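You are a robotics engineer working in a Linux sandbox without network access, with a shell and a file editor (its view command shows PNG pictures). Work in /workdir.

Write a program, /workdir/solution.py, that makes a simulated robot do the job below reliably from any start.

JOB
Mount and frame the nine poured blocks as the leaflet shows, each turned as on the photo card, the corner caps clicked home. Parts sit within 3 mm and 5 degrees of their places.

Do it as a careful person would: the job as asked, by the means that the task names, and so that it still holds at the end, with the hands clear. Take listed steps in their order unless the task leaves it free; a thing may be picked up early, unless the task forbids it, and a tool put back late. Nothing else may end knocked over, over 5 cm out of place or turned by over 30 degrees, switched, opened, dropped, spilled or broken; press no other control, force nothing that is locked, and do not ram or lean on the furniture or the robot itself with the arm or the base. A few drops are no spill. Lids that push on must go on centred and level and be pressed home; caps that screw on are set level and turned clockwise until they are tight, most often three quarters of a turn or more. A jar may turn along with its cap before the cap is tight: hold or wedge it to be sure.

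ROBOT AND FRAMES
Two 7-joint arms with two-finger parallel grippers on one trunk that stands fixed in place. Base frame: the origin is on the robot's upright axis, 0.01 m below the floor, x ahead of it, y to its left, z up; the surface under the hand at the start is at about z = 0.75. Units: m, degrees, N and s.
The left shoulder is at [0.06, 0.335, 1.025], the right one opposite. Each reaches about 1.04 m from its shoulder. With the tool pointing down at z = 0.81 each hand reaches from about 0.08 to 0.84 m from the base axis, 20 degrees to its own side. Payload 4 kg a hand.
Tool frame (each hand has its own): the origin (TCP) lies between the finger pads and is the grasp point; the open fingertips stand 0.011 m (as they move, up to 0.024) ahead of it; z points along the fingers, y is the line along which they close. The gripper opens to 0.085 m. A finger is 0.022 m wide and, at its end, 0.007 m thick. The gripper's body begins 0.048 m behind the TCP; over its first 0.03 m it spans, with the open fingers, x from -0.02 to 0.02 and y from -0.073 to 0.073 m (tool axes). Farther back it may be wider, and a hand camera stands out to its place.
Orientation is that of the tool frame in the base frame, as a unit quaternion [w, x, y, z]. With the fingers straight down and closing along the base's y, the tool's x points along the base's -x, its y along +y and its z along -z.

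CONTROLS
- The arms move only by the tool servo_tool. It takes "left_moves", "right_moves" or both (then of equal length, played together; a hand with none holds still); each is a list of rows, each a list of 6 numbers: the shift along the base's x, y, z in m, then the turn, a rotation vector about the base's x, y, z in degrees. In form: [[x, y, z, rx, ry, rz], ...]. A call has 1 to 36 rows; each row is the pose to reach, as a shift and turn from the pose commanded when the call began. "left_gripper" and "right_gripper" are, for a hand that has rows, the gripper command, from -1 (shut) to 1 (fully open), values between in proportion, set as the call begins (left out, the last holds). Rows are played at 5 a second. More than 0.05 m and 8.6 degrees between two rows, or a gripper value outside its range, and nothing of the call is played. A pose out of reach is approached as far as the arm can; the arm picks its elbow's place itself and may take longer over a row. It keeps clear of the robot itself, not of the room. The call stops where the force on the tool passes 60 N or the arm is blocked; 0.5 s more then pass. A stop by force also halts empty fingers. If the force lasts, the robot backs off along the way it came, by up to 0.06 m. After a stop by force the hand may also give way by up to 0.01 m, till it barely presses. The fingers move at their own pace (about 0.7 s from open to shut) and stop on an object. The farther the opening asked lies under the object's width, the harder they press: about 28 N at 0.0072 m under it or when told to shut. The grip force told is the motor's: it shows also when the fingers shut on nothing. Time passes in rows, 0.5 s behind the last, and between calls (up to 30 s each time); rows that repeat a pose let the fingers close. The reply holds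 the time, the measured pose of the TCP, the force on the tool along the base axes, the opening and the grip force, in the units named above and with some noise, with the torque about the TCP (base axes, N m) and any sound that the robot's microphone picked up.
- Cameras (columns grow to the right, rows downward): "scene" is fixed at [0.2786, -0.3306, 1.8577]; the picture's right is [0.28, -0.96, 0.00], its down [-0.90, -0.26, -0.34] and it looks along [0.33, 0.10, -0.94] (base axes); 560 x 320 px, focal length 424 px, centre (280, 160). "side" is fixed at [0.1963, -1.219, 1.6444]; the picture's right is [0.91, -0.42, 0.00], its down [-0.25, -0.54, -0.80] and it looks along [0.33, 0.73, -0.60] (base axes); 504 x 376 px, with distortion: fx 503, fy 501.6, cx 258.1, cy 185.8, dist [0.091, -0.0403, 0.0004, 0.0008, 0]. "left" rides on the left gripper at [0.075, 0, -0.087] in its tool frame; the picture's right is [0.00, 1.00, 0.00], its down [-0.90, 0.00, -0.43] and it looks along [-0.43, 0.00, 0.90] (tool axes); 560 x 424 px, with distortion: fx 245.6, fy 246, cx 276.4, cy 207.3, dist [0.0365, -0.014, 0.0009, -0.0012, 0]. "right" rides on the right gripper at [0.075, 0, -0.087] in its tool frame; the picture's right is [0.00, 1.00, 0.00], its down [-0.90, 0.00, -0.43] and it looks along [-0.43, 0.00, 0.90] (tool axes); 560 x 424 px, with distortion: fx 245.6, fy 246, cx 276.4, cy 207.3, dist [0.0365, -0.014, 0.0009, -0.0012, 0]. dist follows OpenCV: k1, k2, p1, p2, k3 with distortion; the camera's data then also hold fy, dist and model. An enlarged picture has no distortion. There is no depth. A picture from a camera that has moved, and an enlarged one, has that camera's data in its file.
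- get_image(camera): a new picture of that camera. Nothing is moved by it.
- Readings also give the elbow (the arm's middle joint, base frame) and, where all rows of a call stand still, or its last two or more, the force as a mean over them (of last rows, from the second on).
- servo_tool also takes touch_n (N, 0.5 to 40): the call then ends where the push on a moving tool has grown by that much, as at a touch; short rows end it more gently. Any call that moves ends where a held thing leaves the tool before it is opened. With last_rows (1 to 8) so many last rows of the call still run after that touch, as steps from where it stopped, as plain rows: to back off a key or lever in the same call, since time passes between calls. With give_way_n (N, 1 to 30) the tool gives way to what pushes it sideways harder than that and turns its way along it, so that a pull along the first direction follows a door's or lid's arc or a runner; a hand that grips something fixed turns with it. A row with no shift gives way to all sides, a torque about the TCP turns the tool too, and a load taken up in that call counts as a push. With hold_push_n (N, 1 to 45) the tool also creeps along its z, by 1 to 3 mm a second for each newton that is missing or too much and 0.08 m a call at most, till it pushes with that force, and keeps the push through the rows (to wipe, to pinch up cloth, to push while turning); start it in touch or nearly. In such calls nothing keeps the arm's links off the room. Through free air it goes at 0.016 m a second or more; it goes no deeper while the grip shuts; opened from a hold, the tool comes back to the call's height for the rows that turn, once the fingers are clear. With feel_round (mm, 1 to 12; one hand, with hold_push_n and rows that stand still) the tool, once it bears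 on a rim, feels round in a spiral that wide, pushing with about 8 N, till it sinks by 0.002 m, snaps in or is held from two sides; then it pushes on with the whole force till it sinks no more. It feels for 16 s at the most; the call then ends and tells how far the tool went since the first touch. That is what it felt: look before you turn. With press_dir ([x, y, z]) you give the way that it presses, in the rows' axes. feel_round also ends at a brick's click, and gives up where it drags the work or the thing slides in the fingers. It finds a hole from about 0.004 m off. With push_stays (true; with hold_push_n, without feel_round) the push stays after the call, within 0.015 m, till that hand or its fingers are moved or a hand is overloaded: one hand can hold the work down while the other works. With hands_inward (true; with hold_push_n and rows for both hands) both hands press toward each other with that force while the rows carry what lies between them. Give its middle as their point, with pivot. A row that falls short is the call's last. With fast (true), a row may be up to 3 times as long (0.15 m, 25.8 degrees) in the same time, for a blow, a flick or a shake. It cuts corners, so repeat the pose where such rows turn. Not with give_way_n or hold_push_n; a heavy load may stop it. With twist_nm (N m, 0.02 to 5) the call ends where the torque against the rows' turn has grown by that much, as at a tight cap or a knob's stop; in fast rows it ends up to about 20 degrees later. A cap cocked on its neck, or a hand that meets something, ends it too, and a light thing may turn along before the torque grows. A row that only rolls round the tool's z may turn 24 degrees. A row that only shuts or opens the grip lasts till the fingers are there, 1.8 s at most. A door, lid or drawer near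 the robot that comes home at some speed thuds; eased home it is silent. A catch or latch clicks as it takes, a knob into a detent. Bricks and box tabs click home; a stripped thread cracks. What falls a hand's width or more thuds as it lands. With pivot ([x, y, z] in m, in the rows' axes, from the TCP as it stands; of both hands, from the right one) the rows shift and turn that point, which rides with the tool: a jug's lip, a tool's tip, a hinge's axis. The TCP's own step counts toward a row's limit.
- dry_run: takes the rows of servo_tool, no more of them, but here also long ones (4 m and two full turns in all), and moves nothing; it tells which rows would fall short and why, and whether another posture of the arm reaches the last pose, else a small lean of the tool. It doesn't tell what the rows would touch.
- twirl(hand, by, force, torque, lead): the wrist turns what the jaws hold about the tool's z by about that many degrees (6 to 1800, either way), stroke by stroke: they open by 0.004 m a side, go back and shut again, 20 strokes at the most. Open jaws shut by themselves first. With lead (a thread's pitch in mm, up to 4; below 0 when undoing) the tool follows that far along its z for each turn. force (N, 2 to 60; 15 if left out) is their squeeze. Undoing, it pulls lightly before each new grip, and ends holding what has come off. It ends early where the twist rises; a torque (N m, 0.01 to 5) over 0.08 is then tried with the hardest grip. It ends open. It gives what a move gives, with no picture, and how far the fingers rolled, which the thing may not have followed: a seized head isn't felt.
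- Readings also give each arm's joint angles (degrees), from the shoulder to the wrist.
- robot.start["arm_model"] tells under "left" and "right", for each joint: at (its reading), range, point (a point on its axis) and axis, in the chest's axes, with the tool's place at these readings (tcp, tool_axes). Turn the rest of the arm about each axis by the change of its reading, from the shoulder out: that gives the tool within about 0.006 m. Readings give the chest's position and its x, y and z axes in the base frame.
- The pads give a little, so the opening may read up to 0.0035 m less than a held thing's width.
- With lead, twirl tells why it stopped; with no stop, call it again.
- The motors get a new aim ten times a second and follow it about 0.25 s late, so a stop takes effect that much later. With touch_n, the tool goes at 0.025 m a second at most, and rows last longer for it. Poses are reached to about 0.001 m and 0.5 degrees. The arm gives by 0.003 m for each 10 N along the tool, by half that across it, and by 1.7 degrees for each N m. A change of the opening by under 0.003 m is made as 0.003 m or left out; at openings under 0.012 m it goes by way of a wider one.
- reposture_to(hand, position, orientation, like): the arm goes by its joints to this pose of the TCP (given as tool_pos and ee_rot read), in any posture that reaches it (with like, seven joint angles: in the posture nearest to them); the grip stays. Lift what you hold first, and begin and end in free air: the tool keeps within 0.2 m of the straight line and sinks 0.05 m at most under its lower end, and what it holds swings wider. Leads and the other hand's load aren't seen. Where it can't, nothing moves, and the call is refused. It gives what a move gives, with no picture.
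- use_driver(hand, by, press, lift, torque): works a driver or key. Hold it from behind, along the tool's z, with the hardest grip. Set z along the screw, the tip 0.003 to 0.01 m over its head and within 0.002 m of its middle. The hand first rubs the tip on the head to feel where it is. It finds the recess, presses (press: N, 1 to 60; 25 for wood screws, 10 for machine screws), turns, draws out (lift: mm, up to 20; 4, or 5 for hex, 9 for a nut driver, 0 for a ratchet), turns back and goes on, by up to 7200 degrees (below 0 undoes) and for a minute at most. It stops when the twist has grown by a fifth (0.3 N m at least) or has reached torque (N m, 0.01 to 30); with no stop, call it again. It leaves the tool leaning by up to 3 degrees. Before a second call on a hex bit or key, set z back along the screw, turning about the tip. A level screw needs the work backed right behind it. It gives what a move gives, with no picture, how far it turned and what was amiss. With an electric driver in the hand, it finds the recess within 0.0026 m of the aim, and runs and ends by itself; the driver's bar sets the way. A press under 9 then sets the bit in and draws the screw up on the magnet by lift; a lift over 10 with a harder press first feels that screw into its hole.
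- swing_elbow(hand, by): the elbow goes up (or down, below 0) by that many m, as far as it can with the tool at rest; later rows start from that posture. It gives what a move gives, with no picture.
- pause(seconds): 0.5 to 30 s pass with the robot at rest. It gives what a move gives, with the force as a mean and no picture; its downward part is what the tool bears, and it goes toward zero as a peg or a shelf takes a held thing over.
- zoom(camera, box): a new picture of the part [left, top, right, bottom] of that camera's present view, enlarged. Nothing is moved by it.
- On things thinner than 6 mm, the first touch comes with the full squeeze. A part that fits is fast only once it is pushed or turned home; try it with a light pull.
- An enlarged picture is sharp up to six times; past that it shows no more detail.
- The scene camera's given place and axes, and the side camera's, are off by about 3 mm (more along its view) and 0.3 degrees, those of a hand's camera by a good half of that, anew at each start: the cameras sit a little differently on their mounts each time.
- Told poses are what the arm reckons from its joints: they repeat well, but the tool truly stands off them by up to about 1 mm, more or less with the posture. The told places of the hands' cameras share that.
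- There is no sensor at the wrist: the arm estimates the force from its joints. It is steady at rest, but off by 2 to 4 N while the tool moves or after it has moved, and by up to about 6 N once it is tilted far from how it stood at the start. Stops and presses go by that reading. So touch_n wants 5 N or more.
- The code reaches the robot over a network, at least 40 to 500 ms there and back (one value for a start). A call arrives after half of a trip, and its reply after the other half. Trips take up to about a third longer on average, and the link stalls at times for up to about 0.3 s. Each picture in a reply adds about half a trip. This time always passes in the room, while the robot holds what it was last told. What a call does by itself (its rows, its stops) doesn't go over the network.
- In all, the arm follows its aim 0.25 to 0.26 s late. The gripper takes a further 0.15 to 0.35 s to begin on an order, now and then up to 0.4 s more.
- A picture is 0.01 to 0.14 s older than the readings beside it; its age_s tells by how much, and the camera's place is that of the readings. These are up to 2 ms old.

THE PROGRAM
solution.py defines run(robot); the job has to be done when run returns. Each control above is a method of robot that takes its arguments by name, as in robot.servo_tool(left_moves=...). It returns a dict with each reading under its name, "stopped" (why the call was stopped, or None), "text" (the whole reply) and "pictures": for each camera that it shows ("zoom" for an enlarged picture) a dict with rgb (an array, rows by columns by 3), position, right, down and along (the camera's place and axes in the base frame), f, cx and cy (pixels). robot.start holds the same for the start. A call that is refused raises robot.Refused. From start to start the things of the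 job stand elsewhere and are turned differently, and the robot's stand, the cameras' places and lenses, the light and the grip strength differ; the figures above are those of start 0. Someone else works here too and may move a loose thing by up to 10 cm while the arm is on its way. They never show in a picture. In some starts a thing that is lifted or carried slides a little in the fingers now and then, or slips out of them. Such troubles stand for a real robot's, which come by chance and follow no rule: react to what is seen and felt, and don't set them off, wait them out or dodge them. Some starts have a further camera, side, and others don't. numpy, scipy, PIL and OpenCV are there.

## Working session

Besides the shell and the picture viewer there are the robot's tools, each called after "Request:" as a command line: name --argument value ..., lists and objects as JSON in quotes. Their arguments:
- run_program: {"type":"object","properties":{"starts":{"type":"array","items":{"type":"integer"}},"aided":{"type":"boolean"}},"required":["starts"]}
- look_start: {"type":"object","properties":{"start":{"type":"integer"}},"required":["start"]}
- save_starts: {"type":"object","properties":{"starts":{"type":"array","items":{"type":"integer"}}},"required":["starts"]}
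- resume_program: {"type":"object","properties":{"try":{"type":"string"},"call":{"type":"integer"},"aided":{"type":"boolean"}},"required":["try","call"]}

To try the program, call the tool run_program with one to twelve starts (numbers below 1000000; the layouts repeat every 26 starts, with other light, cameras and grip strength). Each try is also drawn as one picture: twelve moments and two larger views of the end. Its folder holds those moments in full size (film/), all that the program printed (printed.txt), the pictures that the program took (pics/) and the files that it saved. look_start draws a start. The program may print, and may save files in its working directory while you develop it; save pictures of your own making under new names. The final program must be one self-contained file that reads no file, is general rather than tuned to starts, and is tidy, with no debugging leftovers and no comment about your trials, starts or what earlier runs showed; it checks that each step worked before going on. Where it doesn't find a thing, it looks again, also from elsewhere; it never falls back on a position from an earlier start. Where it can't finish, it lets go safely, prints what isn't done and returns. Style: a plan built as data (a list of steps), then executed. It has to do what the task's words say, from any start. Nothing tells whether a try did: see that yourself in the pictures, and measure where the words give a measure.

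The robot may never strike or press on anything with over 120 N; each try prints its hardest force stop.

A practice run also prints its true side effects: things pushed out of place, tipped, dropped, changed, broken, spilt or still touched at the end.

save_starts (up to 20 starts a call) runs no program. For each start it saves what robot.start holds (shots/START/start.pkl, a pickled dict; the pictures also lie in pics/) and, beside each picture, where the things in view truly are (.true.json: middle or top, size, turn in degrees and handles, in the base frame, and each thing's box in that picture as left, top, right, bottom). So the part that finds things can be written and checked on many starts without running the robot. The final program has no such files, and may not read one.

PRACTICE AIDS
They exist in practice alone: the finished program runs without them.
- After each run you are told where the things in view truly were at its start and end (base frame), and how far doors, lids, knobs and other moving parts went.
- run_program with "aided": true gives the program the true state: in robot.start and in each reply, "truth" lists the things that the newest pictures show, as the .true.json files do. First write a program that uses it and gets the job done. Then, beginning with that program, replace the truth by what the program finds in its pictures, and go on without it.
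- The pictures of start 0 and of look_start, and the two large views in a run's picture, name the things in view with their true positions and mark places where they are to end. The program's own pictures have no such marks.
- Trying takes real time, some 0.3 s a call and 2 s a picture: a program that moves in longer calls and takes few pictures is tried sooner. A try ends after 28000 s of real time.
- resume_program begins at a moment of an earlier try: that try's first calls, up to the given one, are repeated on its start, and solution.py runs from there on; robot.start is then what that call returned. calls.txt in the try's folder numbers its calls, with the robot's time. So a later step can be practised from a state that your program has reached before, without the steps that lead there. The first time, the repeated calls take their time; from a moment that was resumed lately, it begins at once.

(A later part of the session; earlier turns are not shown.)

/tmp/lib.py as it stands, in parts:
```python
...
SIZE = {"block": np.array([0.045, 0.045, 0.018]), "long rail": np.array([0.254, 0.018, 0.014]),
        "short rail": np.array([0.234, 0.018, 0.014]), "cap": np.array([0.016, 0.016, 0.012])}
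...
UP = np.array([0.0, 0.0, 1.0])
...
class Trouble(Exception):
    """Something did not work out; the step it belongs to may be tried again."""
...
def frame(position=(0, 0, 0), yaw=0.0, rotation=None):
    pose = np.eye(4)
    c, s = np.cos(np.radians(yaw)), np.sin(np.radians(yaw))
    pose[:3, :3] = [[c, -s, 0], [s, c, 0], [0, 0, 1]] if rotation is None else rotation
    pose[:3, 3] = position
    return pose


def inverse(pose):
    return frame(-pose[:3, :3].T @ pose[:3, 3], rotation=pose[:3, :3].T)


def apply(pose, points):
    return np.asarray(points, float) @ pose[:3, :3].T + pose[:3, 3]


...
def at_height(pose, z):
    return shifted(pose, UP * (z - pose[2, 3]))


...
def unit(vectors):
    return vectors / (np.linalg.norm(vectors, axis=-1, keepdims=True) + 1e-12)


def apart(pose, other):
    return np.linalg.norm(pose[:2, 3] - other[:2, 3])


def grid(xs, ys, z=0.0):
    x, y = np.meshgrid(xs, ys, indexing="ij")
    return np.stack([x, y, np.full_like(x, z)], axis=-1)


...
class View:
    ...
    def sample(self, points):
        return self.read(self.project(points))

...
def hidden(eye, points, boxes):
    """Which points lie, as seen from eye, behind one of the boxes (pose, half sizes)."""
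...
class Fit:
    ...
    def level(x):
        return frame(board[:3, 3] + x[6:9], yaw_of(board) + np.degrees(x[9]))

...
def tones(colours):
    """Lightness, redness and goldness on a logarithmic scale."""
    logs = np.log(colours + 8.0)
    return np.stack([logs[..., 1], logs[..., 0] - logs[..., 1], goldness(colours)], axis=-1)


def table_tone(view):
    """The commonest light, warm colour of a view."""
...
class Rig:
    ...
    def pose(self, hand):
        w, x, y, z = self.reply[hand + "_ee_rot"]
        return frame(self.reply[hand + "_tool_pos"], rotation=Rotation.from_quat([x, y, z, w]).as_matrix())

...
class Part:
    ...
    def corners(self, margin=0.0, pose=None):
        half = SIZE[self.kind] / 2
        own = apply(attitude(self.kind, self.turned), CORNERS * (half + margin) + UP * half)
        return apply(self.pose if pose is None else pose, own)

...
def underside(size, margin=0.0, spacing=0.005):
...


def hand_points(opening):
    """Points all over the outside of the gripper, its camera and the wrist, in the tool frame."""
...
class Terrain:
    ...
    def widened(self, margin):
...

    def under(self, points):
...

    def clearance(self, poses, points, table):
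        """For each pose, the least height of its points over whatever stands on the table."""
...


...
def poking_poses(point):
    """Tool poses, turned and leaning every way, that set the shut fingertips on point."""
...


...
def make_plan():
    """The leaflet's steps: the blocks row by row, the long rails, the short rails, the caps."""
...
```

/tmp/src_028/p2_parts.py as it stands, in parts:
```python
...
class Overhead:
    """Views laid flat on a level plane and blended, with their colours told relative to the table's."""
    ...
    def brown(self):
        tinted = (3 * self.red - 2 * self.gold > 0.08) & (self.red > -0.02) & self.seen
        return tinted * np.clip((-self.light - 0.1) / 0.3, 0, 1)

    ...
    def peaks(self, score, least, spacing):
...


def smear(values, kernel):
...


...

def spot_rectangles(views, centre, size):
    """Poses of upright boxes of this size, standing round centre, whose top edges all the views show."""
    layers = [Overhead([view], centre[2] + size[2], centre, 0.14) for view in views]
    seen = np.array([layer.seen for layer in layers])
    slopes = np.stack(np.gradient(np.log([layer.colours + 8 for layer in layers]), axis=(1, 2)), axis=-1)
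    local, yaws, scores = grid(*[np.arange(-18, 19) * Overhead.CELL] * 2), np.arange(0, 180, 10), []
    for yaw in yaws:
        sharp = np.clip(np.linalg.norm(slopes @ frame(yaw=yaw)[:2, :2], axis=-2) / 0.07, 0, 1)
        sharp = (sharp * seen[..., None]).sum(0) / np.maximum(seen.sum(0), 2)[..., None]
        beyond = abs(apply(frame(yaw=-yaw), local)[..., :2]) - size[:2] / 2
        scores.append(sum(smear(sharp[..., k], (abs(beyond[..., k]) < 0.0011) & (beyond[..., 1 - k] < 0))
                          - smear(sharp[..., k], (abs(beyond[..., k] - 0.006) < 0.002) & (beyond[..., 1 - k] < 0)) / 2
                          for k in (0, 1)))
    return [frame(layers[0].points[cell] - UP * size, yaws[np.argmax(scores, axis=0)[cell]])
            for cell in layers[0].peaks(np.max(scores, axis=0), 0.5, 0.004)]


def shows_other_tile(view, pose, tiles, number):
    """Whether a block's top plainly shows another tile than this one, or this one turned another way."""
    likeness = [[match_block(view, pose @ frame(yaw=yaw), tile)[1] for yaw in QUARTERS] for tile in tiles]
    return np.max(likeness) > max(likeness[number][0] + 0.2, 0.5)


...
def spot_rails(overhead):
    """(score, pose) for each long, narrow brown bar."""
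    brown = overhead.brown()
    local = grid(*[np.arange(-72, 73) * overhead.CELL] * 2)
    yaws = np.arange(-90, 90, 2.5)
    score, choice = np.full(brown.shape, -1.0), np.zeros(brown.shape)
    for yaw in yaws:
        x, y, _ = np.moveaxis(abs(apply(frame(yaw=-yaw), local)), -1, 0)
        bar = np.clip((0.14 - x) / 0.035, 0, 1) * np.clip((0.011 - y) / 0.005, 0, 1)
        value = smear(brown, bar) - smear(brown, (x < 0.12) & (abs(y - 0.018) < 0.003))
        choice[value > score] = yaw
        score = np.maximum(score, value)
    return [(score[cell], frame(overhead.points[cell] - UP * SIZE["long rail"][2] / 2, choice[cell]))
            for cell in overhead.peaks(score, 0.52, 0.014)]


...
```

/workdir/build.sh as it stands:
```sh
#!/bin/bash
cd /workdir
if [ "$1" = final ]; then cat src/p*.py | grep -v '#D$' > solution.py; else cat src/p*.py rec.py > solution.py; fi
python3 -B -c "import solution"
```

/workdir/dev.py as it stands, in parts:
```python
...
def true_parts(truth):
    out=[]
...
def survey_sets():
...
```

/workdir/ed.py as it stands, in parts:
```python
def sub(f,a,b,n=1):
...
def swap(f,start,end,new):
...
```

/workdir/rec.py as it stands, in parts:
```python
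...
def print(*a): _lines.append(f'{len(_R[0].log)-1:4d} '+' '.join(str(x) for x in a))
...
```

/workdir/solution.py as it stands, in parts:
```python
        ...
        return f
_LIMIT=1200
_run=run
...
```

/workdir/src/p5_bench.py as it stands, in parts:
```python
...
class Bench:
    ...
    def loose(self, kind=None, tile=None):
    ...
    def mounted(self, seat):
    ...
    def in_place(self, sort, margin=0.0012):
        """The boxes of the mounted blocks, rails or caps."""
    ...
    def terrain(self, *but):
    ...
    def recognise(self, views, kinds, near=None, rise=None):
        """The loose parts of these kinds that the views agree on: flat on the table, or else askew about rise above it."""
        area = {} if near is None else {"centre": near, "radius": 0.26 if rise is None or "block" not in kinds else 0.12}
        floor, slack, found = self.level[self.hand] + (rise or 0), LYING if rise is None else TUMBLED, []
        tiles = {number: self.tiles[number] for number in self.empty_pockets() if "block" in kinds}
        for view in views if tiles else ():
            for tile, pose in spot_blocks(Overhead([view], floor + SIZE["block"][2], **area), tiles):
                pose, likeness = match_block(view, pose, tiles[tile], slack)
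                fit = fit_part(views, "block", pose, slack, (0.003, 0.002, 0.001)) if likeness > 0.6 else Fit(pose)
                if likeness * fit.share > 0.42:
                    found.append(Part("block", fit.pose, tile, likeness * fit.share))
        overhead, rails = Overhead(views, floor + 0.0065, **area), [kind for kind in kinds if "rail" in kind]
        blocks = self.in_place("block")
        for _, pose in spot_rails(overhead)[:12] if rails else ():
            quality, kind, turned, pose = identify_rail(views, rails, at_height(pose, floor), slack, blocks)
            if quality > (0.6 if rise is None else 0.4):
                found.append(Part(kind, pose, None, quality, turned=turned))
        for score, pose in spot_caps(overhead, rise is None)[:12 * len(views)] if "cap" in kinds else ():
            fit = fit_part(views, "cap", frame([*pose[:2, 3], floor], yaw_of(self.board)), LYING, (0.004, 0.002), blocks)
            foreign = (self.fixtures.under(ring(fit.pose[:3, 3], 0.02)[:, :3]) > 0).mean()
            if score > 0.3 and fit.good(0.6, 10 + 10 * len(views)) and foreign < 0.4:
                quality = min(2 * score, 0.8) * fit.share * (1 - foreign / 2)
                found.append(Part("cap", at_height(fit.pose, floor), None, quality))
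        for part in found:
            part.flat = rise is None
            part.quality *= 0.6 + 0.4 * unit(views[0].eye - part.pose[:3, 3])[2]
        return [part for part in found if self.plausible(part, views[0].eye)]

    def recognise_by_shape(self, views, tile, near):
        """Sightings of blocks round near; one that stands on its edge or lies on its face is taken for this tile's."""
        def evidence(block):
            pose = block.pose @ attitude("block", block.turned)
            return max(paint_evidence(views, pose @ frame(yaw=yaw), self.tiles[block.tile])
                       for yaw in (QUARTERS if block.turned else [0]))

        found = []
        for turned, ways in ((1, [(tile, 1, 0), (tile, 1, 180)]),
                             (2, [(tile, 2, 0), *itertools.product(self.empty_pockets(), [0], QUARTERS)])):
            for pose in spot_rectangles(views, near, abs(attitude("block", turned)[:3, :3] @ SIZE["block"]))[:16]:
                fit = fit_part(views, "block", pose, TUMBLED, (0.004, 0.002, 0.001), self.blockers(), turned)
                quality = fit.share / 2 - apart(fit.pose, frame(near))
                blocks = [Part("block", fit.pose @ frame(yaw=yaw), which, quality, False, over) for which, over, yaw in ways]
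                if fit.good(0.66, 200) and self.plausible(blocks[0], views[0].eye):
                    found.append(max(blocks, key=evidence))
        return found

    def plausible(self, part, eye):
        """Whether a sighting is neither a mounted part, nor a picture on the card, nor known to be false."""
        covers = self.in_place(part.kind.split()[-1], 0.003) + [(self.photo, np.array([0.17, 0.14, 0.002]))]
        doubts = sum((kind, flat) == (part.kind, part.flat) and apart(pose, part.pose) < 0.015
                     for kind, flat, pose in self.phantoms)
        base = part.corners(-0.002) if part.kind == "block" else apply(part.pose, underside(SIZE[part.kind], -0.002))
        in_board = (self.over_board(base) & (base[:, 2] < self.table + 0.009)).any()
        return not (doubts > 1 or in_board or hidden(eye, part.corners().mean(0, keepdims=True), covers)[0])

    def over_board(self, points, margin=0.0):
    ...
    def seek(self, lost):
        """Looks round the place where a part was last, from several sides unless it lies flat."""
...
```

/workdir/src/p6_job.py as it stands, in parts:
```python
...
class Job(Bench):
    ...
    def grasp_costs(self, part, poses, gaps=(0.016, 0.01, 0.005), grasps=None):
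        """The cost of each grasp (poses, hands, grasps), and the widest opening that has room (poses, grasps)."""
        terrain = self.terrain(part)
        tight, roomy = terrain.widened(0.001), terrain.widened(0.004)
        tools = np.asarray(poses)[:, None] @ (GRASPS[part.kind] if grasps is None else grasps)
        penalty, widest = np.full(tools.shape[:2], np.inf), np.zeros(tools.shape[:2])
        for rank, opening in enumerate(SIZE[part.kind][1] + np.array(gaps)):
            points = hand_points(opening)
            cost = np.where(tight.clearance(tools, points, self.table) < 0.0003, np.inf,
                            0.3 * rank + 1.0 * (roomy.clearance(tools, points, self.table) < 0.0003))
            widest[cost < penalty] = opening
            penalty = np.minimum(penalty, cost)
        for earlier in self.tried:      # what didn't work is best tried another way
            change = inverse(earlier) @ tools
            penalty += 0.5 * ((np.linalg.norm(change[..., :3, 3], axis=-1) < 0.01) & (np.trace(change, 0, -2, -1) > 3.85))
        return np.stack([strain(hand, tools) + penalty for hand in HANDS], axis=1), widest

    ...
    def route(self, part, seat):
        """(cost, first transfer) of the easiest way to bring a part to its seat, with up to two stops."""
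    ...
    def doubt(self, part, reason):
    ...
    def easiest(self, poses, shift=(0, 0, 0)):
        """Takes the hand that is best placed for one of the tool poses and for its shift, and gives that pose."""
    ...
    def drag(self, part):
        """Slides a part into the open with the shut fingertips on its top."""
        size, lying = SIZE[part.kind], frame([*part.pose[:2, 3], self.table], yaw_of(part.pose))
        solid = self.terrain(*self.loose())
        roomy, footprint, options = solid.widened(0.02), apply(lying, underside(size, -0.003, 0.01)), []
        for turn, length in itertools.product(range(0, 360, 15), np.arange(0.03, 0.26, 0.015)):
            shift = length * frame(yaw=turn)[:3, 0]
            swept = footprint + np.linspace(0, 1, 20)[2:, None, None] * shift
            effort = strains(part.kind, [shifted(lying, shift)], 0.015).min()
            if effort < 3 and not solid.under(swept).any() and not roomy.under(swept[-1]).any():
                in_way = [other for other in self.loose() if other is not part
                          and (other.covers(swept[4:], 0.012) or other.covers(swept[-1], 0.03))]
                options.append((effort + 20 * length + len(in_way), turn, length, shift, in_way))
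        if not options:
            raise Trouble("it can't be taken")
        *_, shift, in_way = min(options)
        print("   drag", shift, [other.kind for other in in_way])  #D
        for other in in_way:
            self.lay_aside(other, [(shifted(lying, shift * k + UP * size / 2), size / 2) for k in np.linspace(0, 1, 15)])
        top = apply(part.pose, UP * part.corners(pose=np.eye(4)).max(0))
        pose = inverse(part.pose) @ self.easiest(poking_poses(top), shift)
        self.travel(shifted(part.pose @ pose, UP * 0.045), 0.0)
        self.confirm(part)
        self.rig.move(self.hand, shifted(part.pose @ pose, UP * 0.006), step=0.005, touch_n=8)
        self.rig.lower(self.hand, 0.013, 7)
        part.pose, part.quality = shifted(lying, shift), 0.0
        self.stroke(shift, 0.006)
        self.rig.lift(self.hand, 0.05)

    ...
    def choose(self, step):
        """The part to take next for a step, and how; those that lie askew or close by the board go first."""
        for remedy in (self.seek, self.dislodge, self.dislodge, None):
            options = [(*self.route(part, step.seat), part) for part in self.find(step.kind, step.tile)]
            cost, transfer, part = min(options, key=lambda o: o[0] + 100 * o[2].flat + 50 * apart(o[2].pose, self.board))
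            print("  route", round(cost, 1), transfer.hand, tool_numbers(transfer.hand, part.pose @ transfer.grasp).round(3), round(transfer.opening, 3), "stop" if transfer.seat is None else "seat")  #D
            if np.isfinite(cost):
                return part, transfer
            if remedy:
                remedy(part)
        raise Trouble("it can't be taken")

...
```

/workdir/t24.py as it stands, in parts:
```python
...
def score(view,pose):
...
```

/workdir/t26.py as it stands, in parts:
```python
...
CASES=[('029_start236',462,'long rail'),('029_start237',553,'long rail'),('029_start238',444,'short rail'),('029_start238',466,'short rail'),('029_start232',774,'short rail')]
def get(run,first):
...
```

View /tmp/m.png

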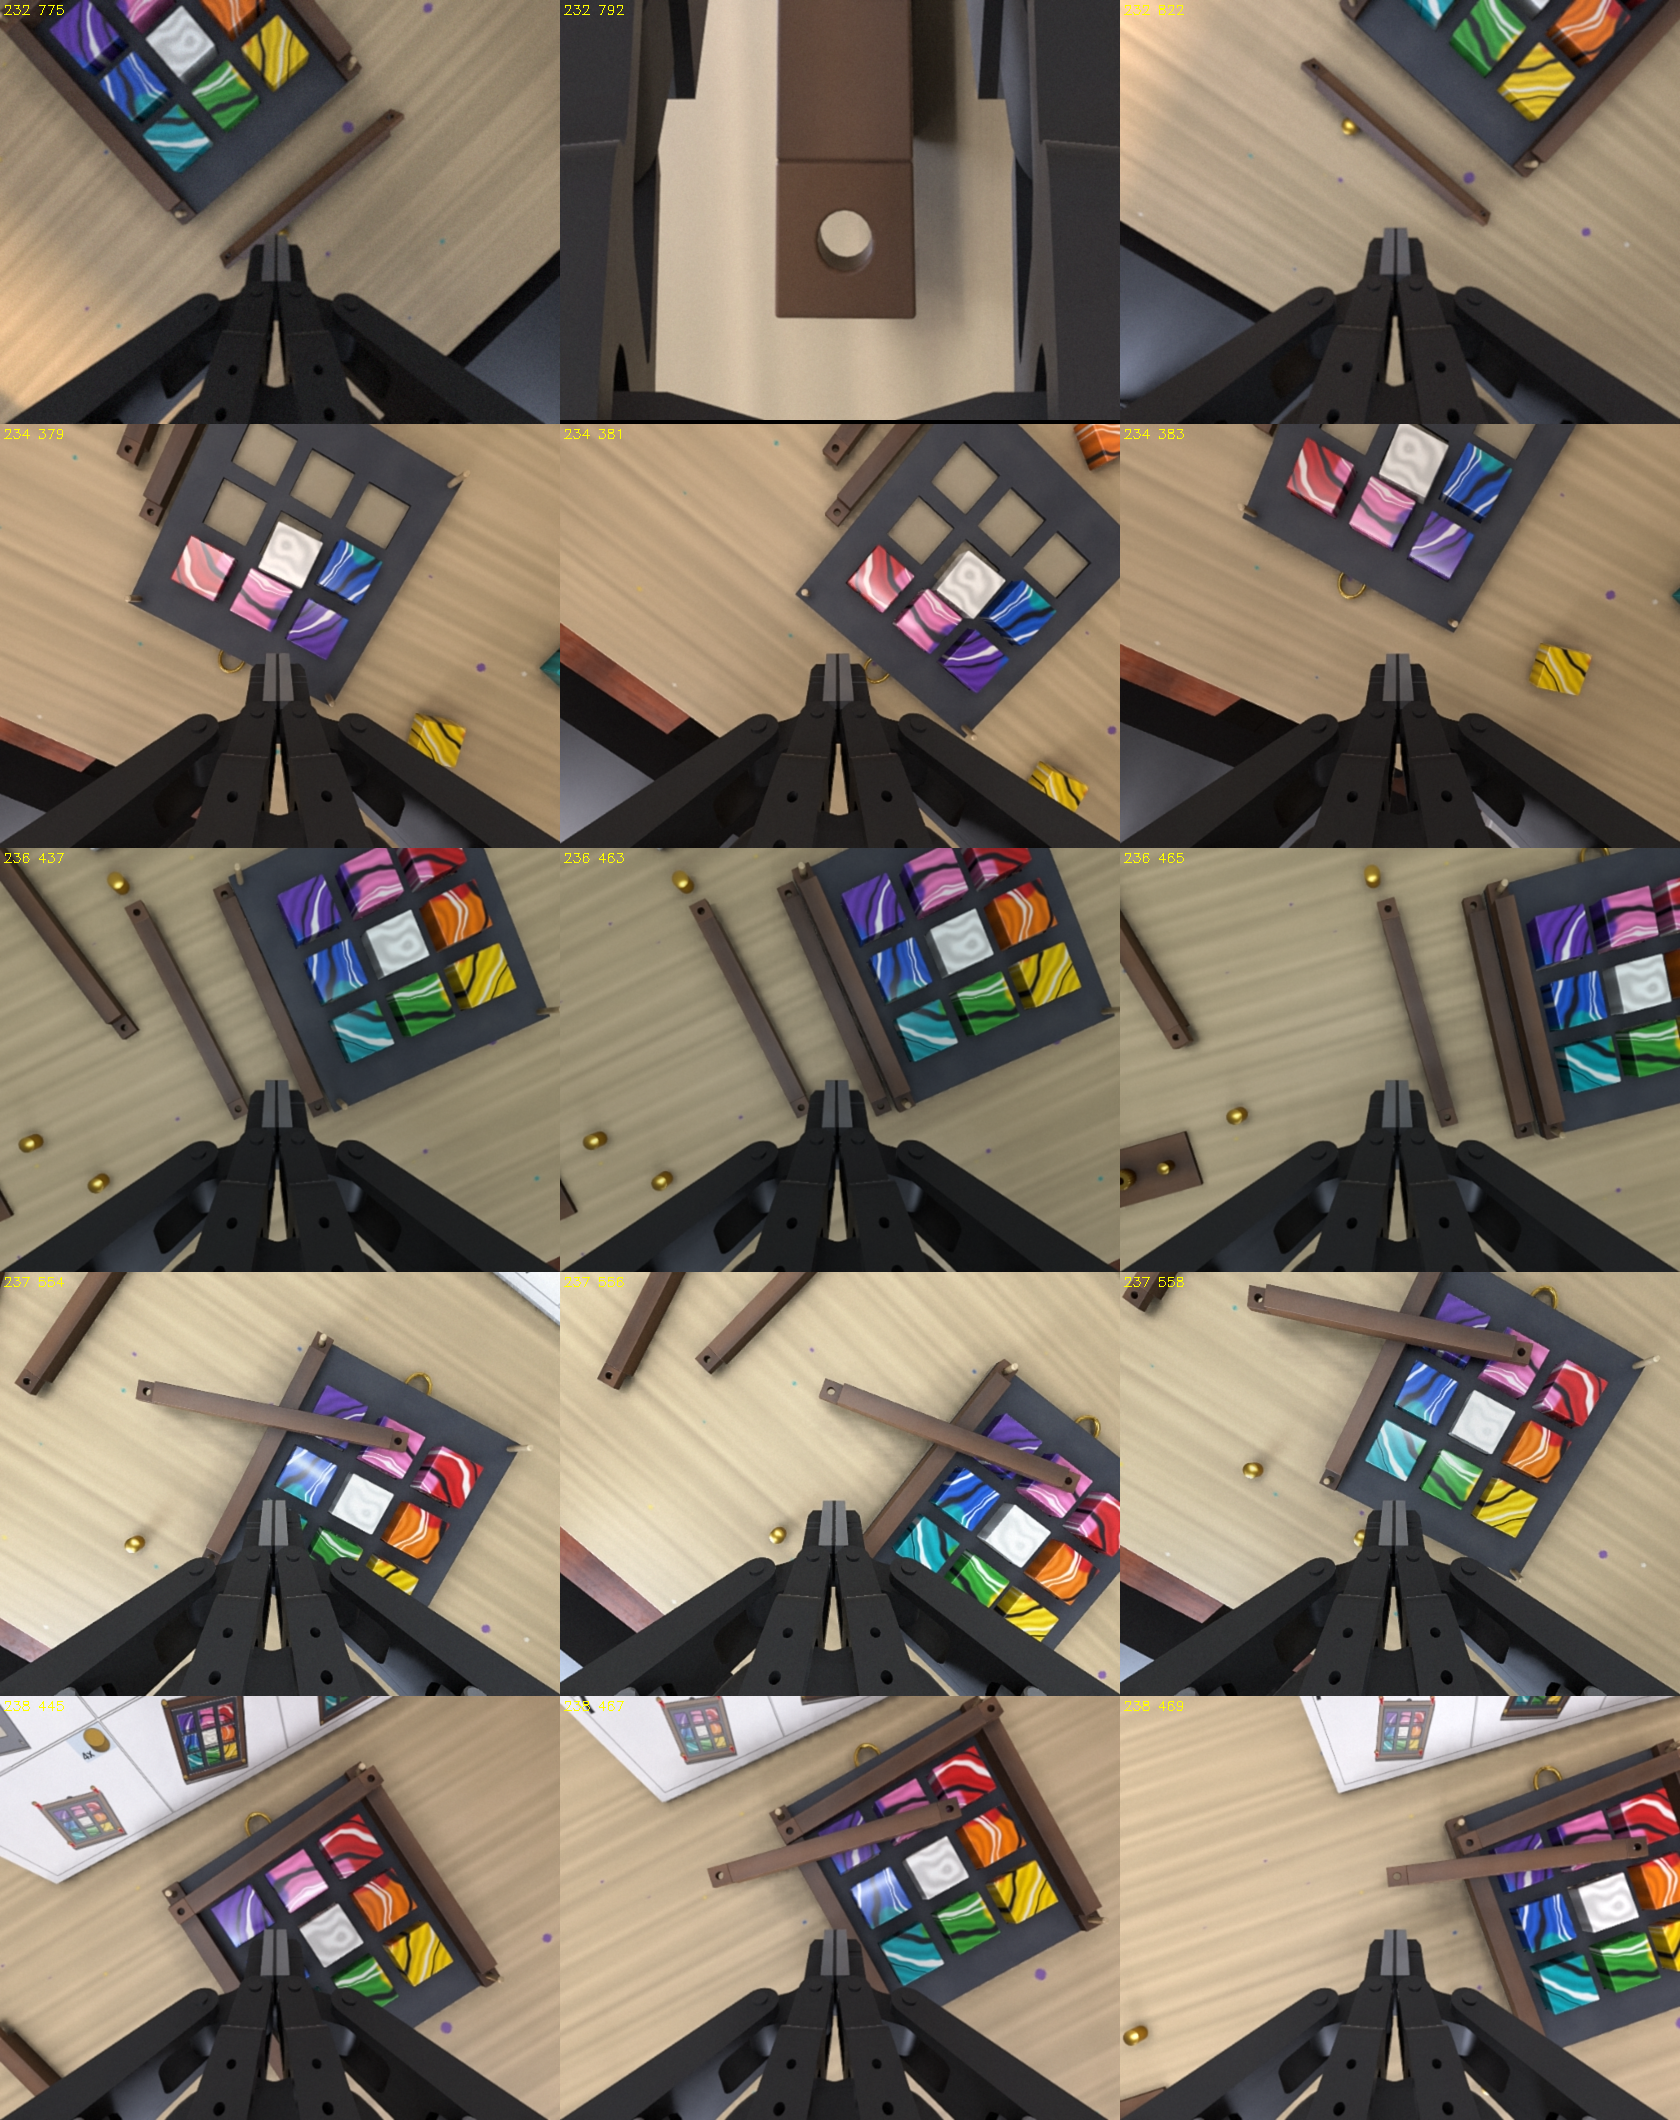

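```bash
cat /tmp/bash_jobs.1000/342e133d696b/std* | cut -c1-420
```

```text
real	13m37.072s
user	15m54.552s
sys	0m4.217s
029_start236 462 true [0.638 0.111 0.736] 2 tilt 0 rise -0.0 [(0.95, array([0.6607, 0.1931]))]
    (0.7429805615550755, 'long rail', 0) [0.6389 0.1109 0.737 ] True
029_start237 553 true [ 0.595 -0.013  0.761] 110 tilt 0 rise 0.029 [(0.79, array([ 0.5569, -0.0231])), (0.74, array([ 0.5969, -0.0191])), (0.57, array([ 0.4709, -0.0311])), (0.55, array([0.5529, 0.0969]))]
    (0.8870575954068215, 'long rail', 0) [ 0.5952 -0.0138  0.761 ] True
029_start238 444 true [ 0.726 -0.027  0.765] 96 tilt 0 rise 0.022 [(0.82, array([ 0.6176, -0.1403])), (0.82, array([ 0.6396, -0.1383])), (0.58, array([ 0.7316, -0.0483])), (0.55, array([0.6916, 0.0797])), (0.55, array([0.6456, 0.0757])), (0.55, array([0.6716, 0.0777]))]
    (0.7842368961973278, 'short rail', 0) [ 0.7262 -0.0263  0.7648] True
029_start238 466 true [0.686 0.048 0.772] 81 tilt 0 rise 0.029 [(0.77, array([0.6144, 0.0755])), (0.73, array([0.5784, 0.0735])), (0.65, array([ 0.6284, -0.1325]))]
    (0.8464017278617711, 'short rail', 0) [0.6856 0.0481 0.7721] True
```

View /tmp/m.png

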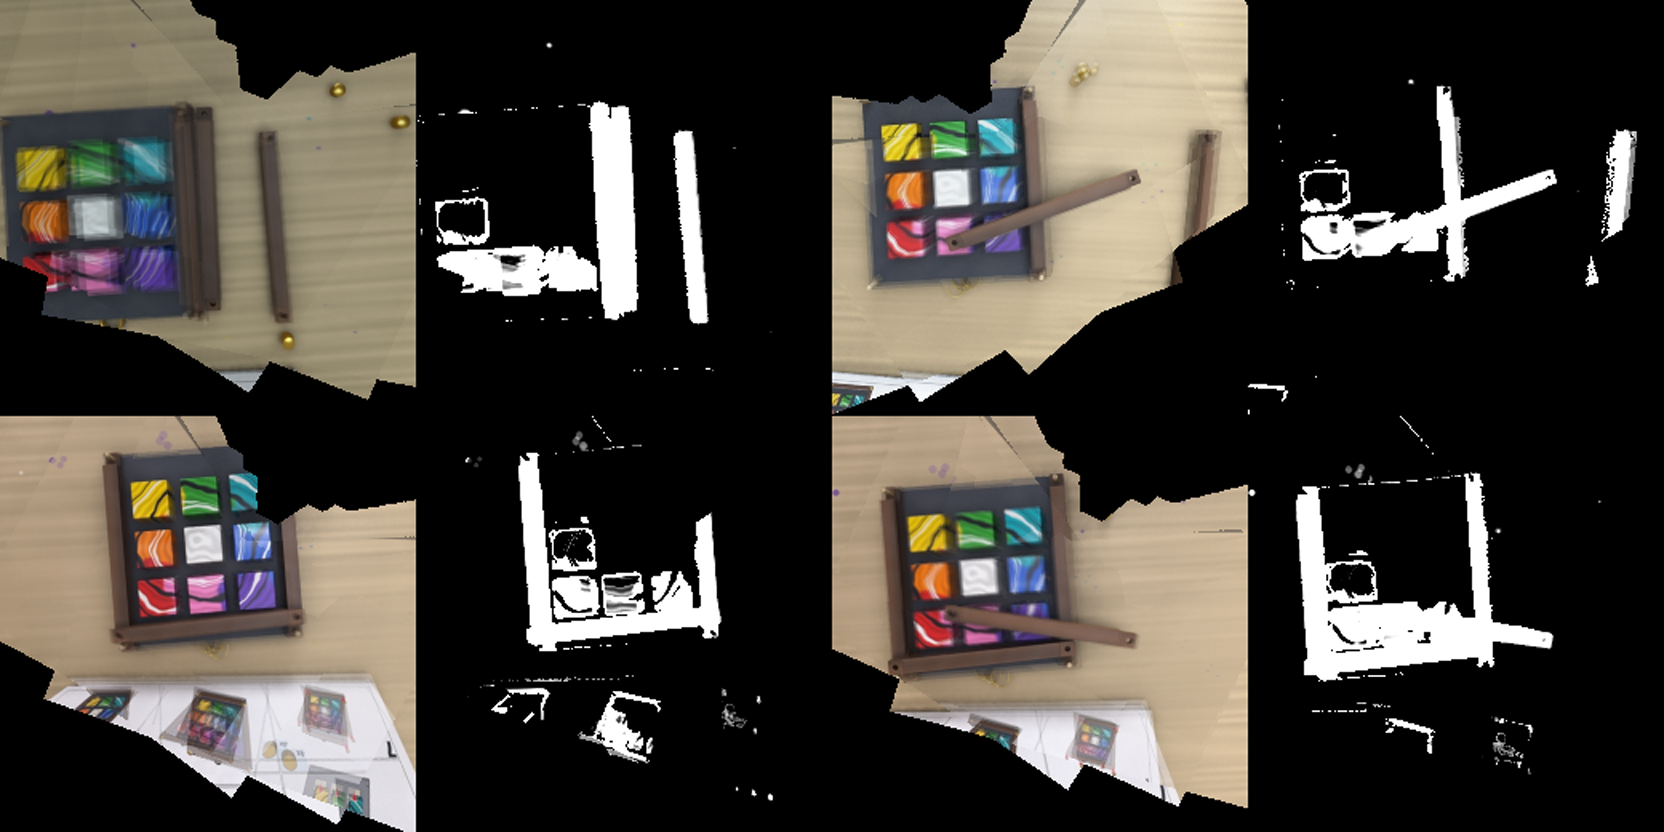

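```bash
cd /workdir && grep -n "def goldness" -A4 src/*.py; ls /tmp/sv_*.pkl | wc -l; cat > t27.py <<'E'
from t26 import *
R=[];B={k:[] for k in (0,1,2,5)}
for run,j,V in survey_sets():
    r=[]
    for v in V:
        t=table_tone(v)
        for p in true_parts(v.truth):
            if 'rail' in p.kind or p.tile in B:
                c,s=v.sample(apply(p.pose,underside(SIZE[p.kind]-[.036*('rail' in p.kind),0,0],-.004,.005)+UP*SIZE[p.kind])[None])
                x=(tones(c)-t)[s]
                (r if 'rail' in p.kind else B[p.tile]).append(x)
    if r: R.append(np.percentile(np.vstack(r),[1,50,99],axis=0).T.ravel())
R=np.array(R); print(len(R)); print(R.min(0)); print(R.max(0))
for k in B: print(k,np.percentile(np.vstack(B[k]),[10,25,50,75,90],axis=0).T[1:])
E
python3 t27.py
```

```text
src/p1_base.py:425:def goldness(colours):
src/p1_base.py-426-    logs = np.log(colours + 8.0)
src/p1_base.py-427-    return (logs[..., 0] + logs[..., 1]) / 2 - logs[..., 2]
src/p1_base.py-428-
src/p1_base.py-429-
20
20
[-0.889 -0.634 -0.443  0.009  0.076  0.158 -0.174 -0.063  0.07 ]
[-0.775 -0.578 -0.342  0.032  0.129  0.224 -0.119  0.013  0.182]
0 [[-0.034  0.094  0.21   0.279  0.329]
 [-1.009 -0.958 -0.885 -0.765 -0.513]]
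1 [[ 0.122  0.274  0.404  0.473  0.505]
 [-0.484 -0.355 -0.328 -0.307 -0.278]]
2 [[ 0.102  0.305  0.671  1.024  1.24 ]
 [-0.252 -0.141  0.065  0.26   0.368]]
5 [[ 0.152  0.295  0.468  0.539  0.599]
 [-0.01   0.231  0.63   0.95   1.222]]
```

```bash
cd /workdir && python3 - <<'E'
from ed import *
sub('p2_parts.py','''        tinted = (3 * self.red - 2 * self.gold > 0.08) & (self.red > -0.02) & self.seen
        return tinted * np.clip((-self.light - 0.1) / 0.3, 0, 1)''','''        tinted = (3 * self.red - 2 * self.gold > 0.08) & (self.red > -0.02) & (self.red < 0.35) & (self.gold > -0.27)
        return tinted * self.seen * np.clip((-self.light - 0.1) / 0.3, 0, 1)''')
swap('p2_parts.py','def spot_rectangles','def shows_other_tile','''def spot_rectangles(views, centre, size, brown=False):
    """Poses of upright boxes of this size, standing round centre, whose top edges all the views show."""
    layers = [Overhead([view], centre[2] + size[2], centre, 0.115 + size[0] / 2) for view in views]
    seen = np.array([layer.seen for layer in layers])
    slopes = np.stack(np.gradient(np.log([layer.colours + 8 for layer in layers]), axis=(1, 2)), axis=-1)
    miscoloured = brown * (1 - sum(layer.brown() for layer in layers) / np.maximum(seen.sum(0), 1))
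    count = int((np.hypot(*size[:2]) / 2 + 0.008) / Overhead.CELL)
    local, scores = grid(*[np.arange(-count, count + 1) * Overhead.CELL] * 2), []
    yaws = np.arange(0, 180, 0.45 / max(size[:2]))
    for yaw in yaws:
        sharp = np.clip(np.linalg.norm(slopes @ np.float32(frame(yaw=yaw)[:2, :2]), axis=-2) / 0.07, 0, 1)
        sharp = (sharp * seen[..., None]).sum(0) / np.maximum(seen.sum(0), 2)[..., None]
        beyond = abs(apply(frame(yaw=-yaw), local)[..., :2]) - size[:2] / 2
        scores.append(sum(smear(sharp[..., k], (abs(beyond[..., k]) < 0.0011) & (beyond[..., 1 - k] < 0))
                          - smear(sharp[..., k], (abs(beyond[..., k] - 0.006) < 0.002) & (beyond[..., 1 - k] < 0)) / 2
                          for k in (0, 1)) - 2 * smear(miscoloured, (beyond < -0.002).all(-1)))
    return [frame(layers[0].points[cell] - UP * size, yaws[np.argmax(scores, axis=0)[cell]])
            for cell in layers[0].peaks(np.max(scores, axis=0), 0.5, 0.004)[:16]]


''')
sub('p5_bench.py','''@ SIZE["block"]))[:16]:''','''@ SIZE["block"])):''')
E
cat > t28.py <<'E'
from t26 import *
import time
for run,first,kind in CASES[:4]:
    j,V=get(run,first)
    T=[p for p in true_parts(V[0].truth) if p.kind==kind]
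    lost=[p for p in j.loose(kind) if not p.quality] or j.loose(kind)
    t=min(T,key=lambda p:apart(p.pose,lost[0].pose))
    print(run,first,round(t.pose[2,3]-j.table,3))
    for rise in np.arange(0,.04,.008):
        t0=time.time(); P=spot_rectangles(V,at_height(lost[0].pose,j.table+rise)[:3,3],SIZE[kind]*[1,1,.7],True)
        o=Overhead(V,j.table+rise+0.0065,centre=lost[0].pose[:3,3],radius=.26)
        print('  ',rise,round(time.time()-t0,1),[int(apart(p,t.pose)*1000) for p in P],[int(apart(p,t.pose)*1000) for _,p in spot_rails(o)])
E
python3 t28.py
```

```text
029_start236 462 -0.0
   0.0 4.5 [3, 87, 15, 19, 97, 11, 83, 18, 26, 22, 106] [85]
   0.008 4.6 [1, 82, 13, 8, 87, 92, 18, 24, 80] [82]
   0.016 4.6 [21, 27, 81, 26, 18, 36] [80]
   0.024 4.6 [20, 20, 27, 9, 26, 13, 24, 19, 13] [77]
   0.032 4.5 [10, 21, 17, 13, 21, 29] [72]
029_start237 553 0.029
   0.0 4.6 [35, 29, 7, 15, 5, 18, 26, 12, 19, 28] [8, 32, 112, 217, 116]
   0.008 4.4 [33, 10, 7, 17, 23, 20, 42, 30] [6, 31, 209, 115, 229]
   0.016 4.4 [33, 4, 10, 20, 18, 51, 36] [3, 33, 123, 203, 222]
   0.024 4.4 [1, 15, 10, 39, 29, 31, 15, 55] [2, 31]
   0.032 4.4 [4, 14, 29, 36] [2, 41, 125, 115]
029_start238 444 0.022
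   0.0 3.7 [161, 141, 11, 8, 17, 130, 134] [172, 10, 23, 122, 132, 117]
   0.008 3.8 [161, 155, 152, 138, 144, 161, 7, 13, 6, 128, 135] [168, 17, 116, 134, 124]
   0.016 3.9 [145, 154, 149, 4, 8, 162, 130, 135, 158, 122] [159, 142, 19, 24, 113, 135]
   0.024 3.9 [0, 145, 136, 161, 154, 15, 16, 128, 117] [151, 135, 15, 31, 11, 120, 109, 135]
   0.032 3.8 [2, 137, 129, 21, 17, 158, 152] [19, 141, 31, 159]
029_start238 466 0.029
   0.0 3.9 [209, 198, 203, 79, 98, 212, 57, 91, 20, 6, 86, 15, 9, 71, 214, 195] [114, 84, 8, 87, 214, 38]
   0.008 3.9 [200, 210, 204, 193, 94, 202, 78, 7, 6, 12, 20, 68, 61, 86, 188, 187] [71, 6, 114, 112, 209, 36]
   0.016 3.9 [195, 201, 188, 83, 93, 67, 8, 14, 208, 81, 197, 189, 95, 192, 182, 33] [6, 73, 200, 207, 105, 116, 35, 101]
   0.024 3.9 [194, 84, 5, 12, 81, 69, 65, 72, 203, 30, 184, 34, 26, 100, 93, 77] [4, 197, 74, 188, 119, 100, 32, 101]
   0.032 3.9 [1, 79, 186, 18, 70, 194, 28, 19, 62, 78, 198, 29, 38, 99, 30, 71] [2, 71, 114, 98, 33, 190, 94]
```

```bash
cd /workdir && python3 - <<'E'
from ed import *
sub('p2_parts.py','"""(score, pose) for each long, narrow brown bar."""','"""Poses of long, narrow brown bars."""')
sub('p2_parts.py','''    return [(score[cell], frame(overhead.points[cell] - UP * SIZE["long rail"][2] / 2, choice[cell]))
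            for cell in overhead.peaks(score, 0.52, 0.014)]''','''    return [frame(overhead.points[cell], choice[cell]) for cell in overhead.peaks(score, 0.52, 0.014)[:12]]''')
sub('p5_bench.py','''        blocks = self.in_place("block")
        for _, pose in spot_rails(overhead)[:12] if rails else ():
''','''        blocks, bars = self.in_place("block"), spot_rails(overhead) if rails else []
        for kind in rails if rise is not None else ():
            bars += spot_rectangles(views, np.r_[near[:2], floor], SIZE[kind] * [1, 1, 0.7], brown=True)[:4]
        for pose in bars:
''')
sub('p5_bench.py','''        in_board = (self.over_board(base) & (base[:, 2] < self.table + 0.009)).any()
        return not (doubts > 1 or in_board or hidden(''','''        in_board = (self.over_board(base) & (part.flat | (base[:, 2] < self.table + 0.009))).any()
        off_table = not part.flat and self.fixtures.under(base).all()
        return not (doubts > 1 or in_board or off_table or hidden(''')
sub('p6_job.py','''            cost = np.where(tight.clearance(tools, points, self.table) < 0.0003, np.inf,
''','''            in_table = (tools[..., 2, :3] @ points.T + tools[..., 2, 3:]).min(-1) < min(self.level.values()) - 0.001
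            cost = np.where((tight.clearance(tools, points, self.table) < 0.0003) | in_table, np.inf,
''')
sub('p6_job.py','''        if not options:
            raise Trouble("it can't be taken")''','''        if not options:
            self.doubt(part, "it can't be taken")''')
sub('p6_job.py','''        top = apply(part.pose, UP * part.corners(pose=np.eye(4)).max(0))
        pose = inverse(part.pose) @ self.easiest(poking_poses(top), shift)
''','''        top, terrain = apply(part.pose, UP * part.corners(pose=np.eye(4)).max(0)), self.terrain(part).widened(0.001)
        for way in (0, 0.003, 0.006):
            poses = poking_poses(top + way * unit(shift))
            free = terrain.clearance(poses, hand_points(0.0), self.table) > 0
            if free.sum() > 15:
                break
        pose = inverse(part.pose) @ self.easiest(poses[free] if free.any() else poses, shift)
''')
sub('p6_job.py','''            cost, transfer, part = min(options, key=lambda o: o[0] + 100 * o[2].flat + 50 * apart(o[2].pose, self.board))
''','''            ranks = [min(cost, 50) + 100 * part.flat + 50 * apart(part.pose, self.board) for cost, _, part in options]
            cost, transfer, part = options[np.argmin(ranks)]
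''')
E
cat > t29.py <<'E'
from t26 import *
import time
for run,first,kind in CASES[:4]:
    j,V=get(run,first)
    it=iter(V); j.look_at=lambda *a,**k:None; j.use=lambda h:None; j.rig.view=lambda h:next(it)
    lost=([p for p in j.loose(kind) if not p.quality] or j.loose(kind))[0]
    t=time.time(); j.seek(lost); print(run,first,round(time.time()-t),'s',[(round(p.quality,2),p.flat,p.turned,p.pose[:3,3]-UP*j.table) for p in j.loose(kind)])
    st=[s for s in make_plan() if s.kind==kind and not j.mounted(s.seat)][0]
    print('   ',[j.route(p,st.seat)[0] for p in j.loose(kind)])
E
python3 t29.py
```

```text
   askew [(0.74, 0, [0.639, 0.111, 0.001], 1)]
029_start236 462 66 s [(0.74, False, 0, array([0.6389, 0.1109, 0.0009]))]
    [inf]
   askew [(0.88, 0, [0.595, -0.014, 0.029], 1)]
029_start237 553 86 s [(0.88, False, 0, array([ 0.5952, -0.0138,  0.0289]))]
    [1.100294943714176]
   askew [(0.78, 0, [0.726, -0.026, 0.022], 1)]
029_start238 444 103 s [(0.82, True, 0, array([0.5952, 0.2878, 0.    ])), (0.78, False, 0, array([ 0.7262, -0.0263,  0.022 ]))]
    [inf, inf]
   askew [(0.84, 0, [0.686, 0.048, 0.029], 0)]
029_start238 466 115 s [(0.84, False, 0, array([0.6856, 0.0481, 0.0293]))]
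    [1.9464895595852838]
```

```bash
cd /workdir && ./build.sh; cat inject.py >> solution.py; sed -i 's/^_LIMIT=1200/_LIMIT=1400/' solution.py
```

```text
(no output)
```

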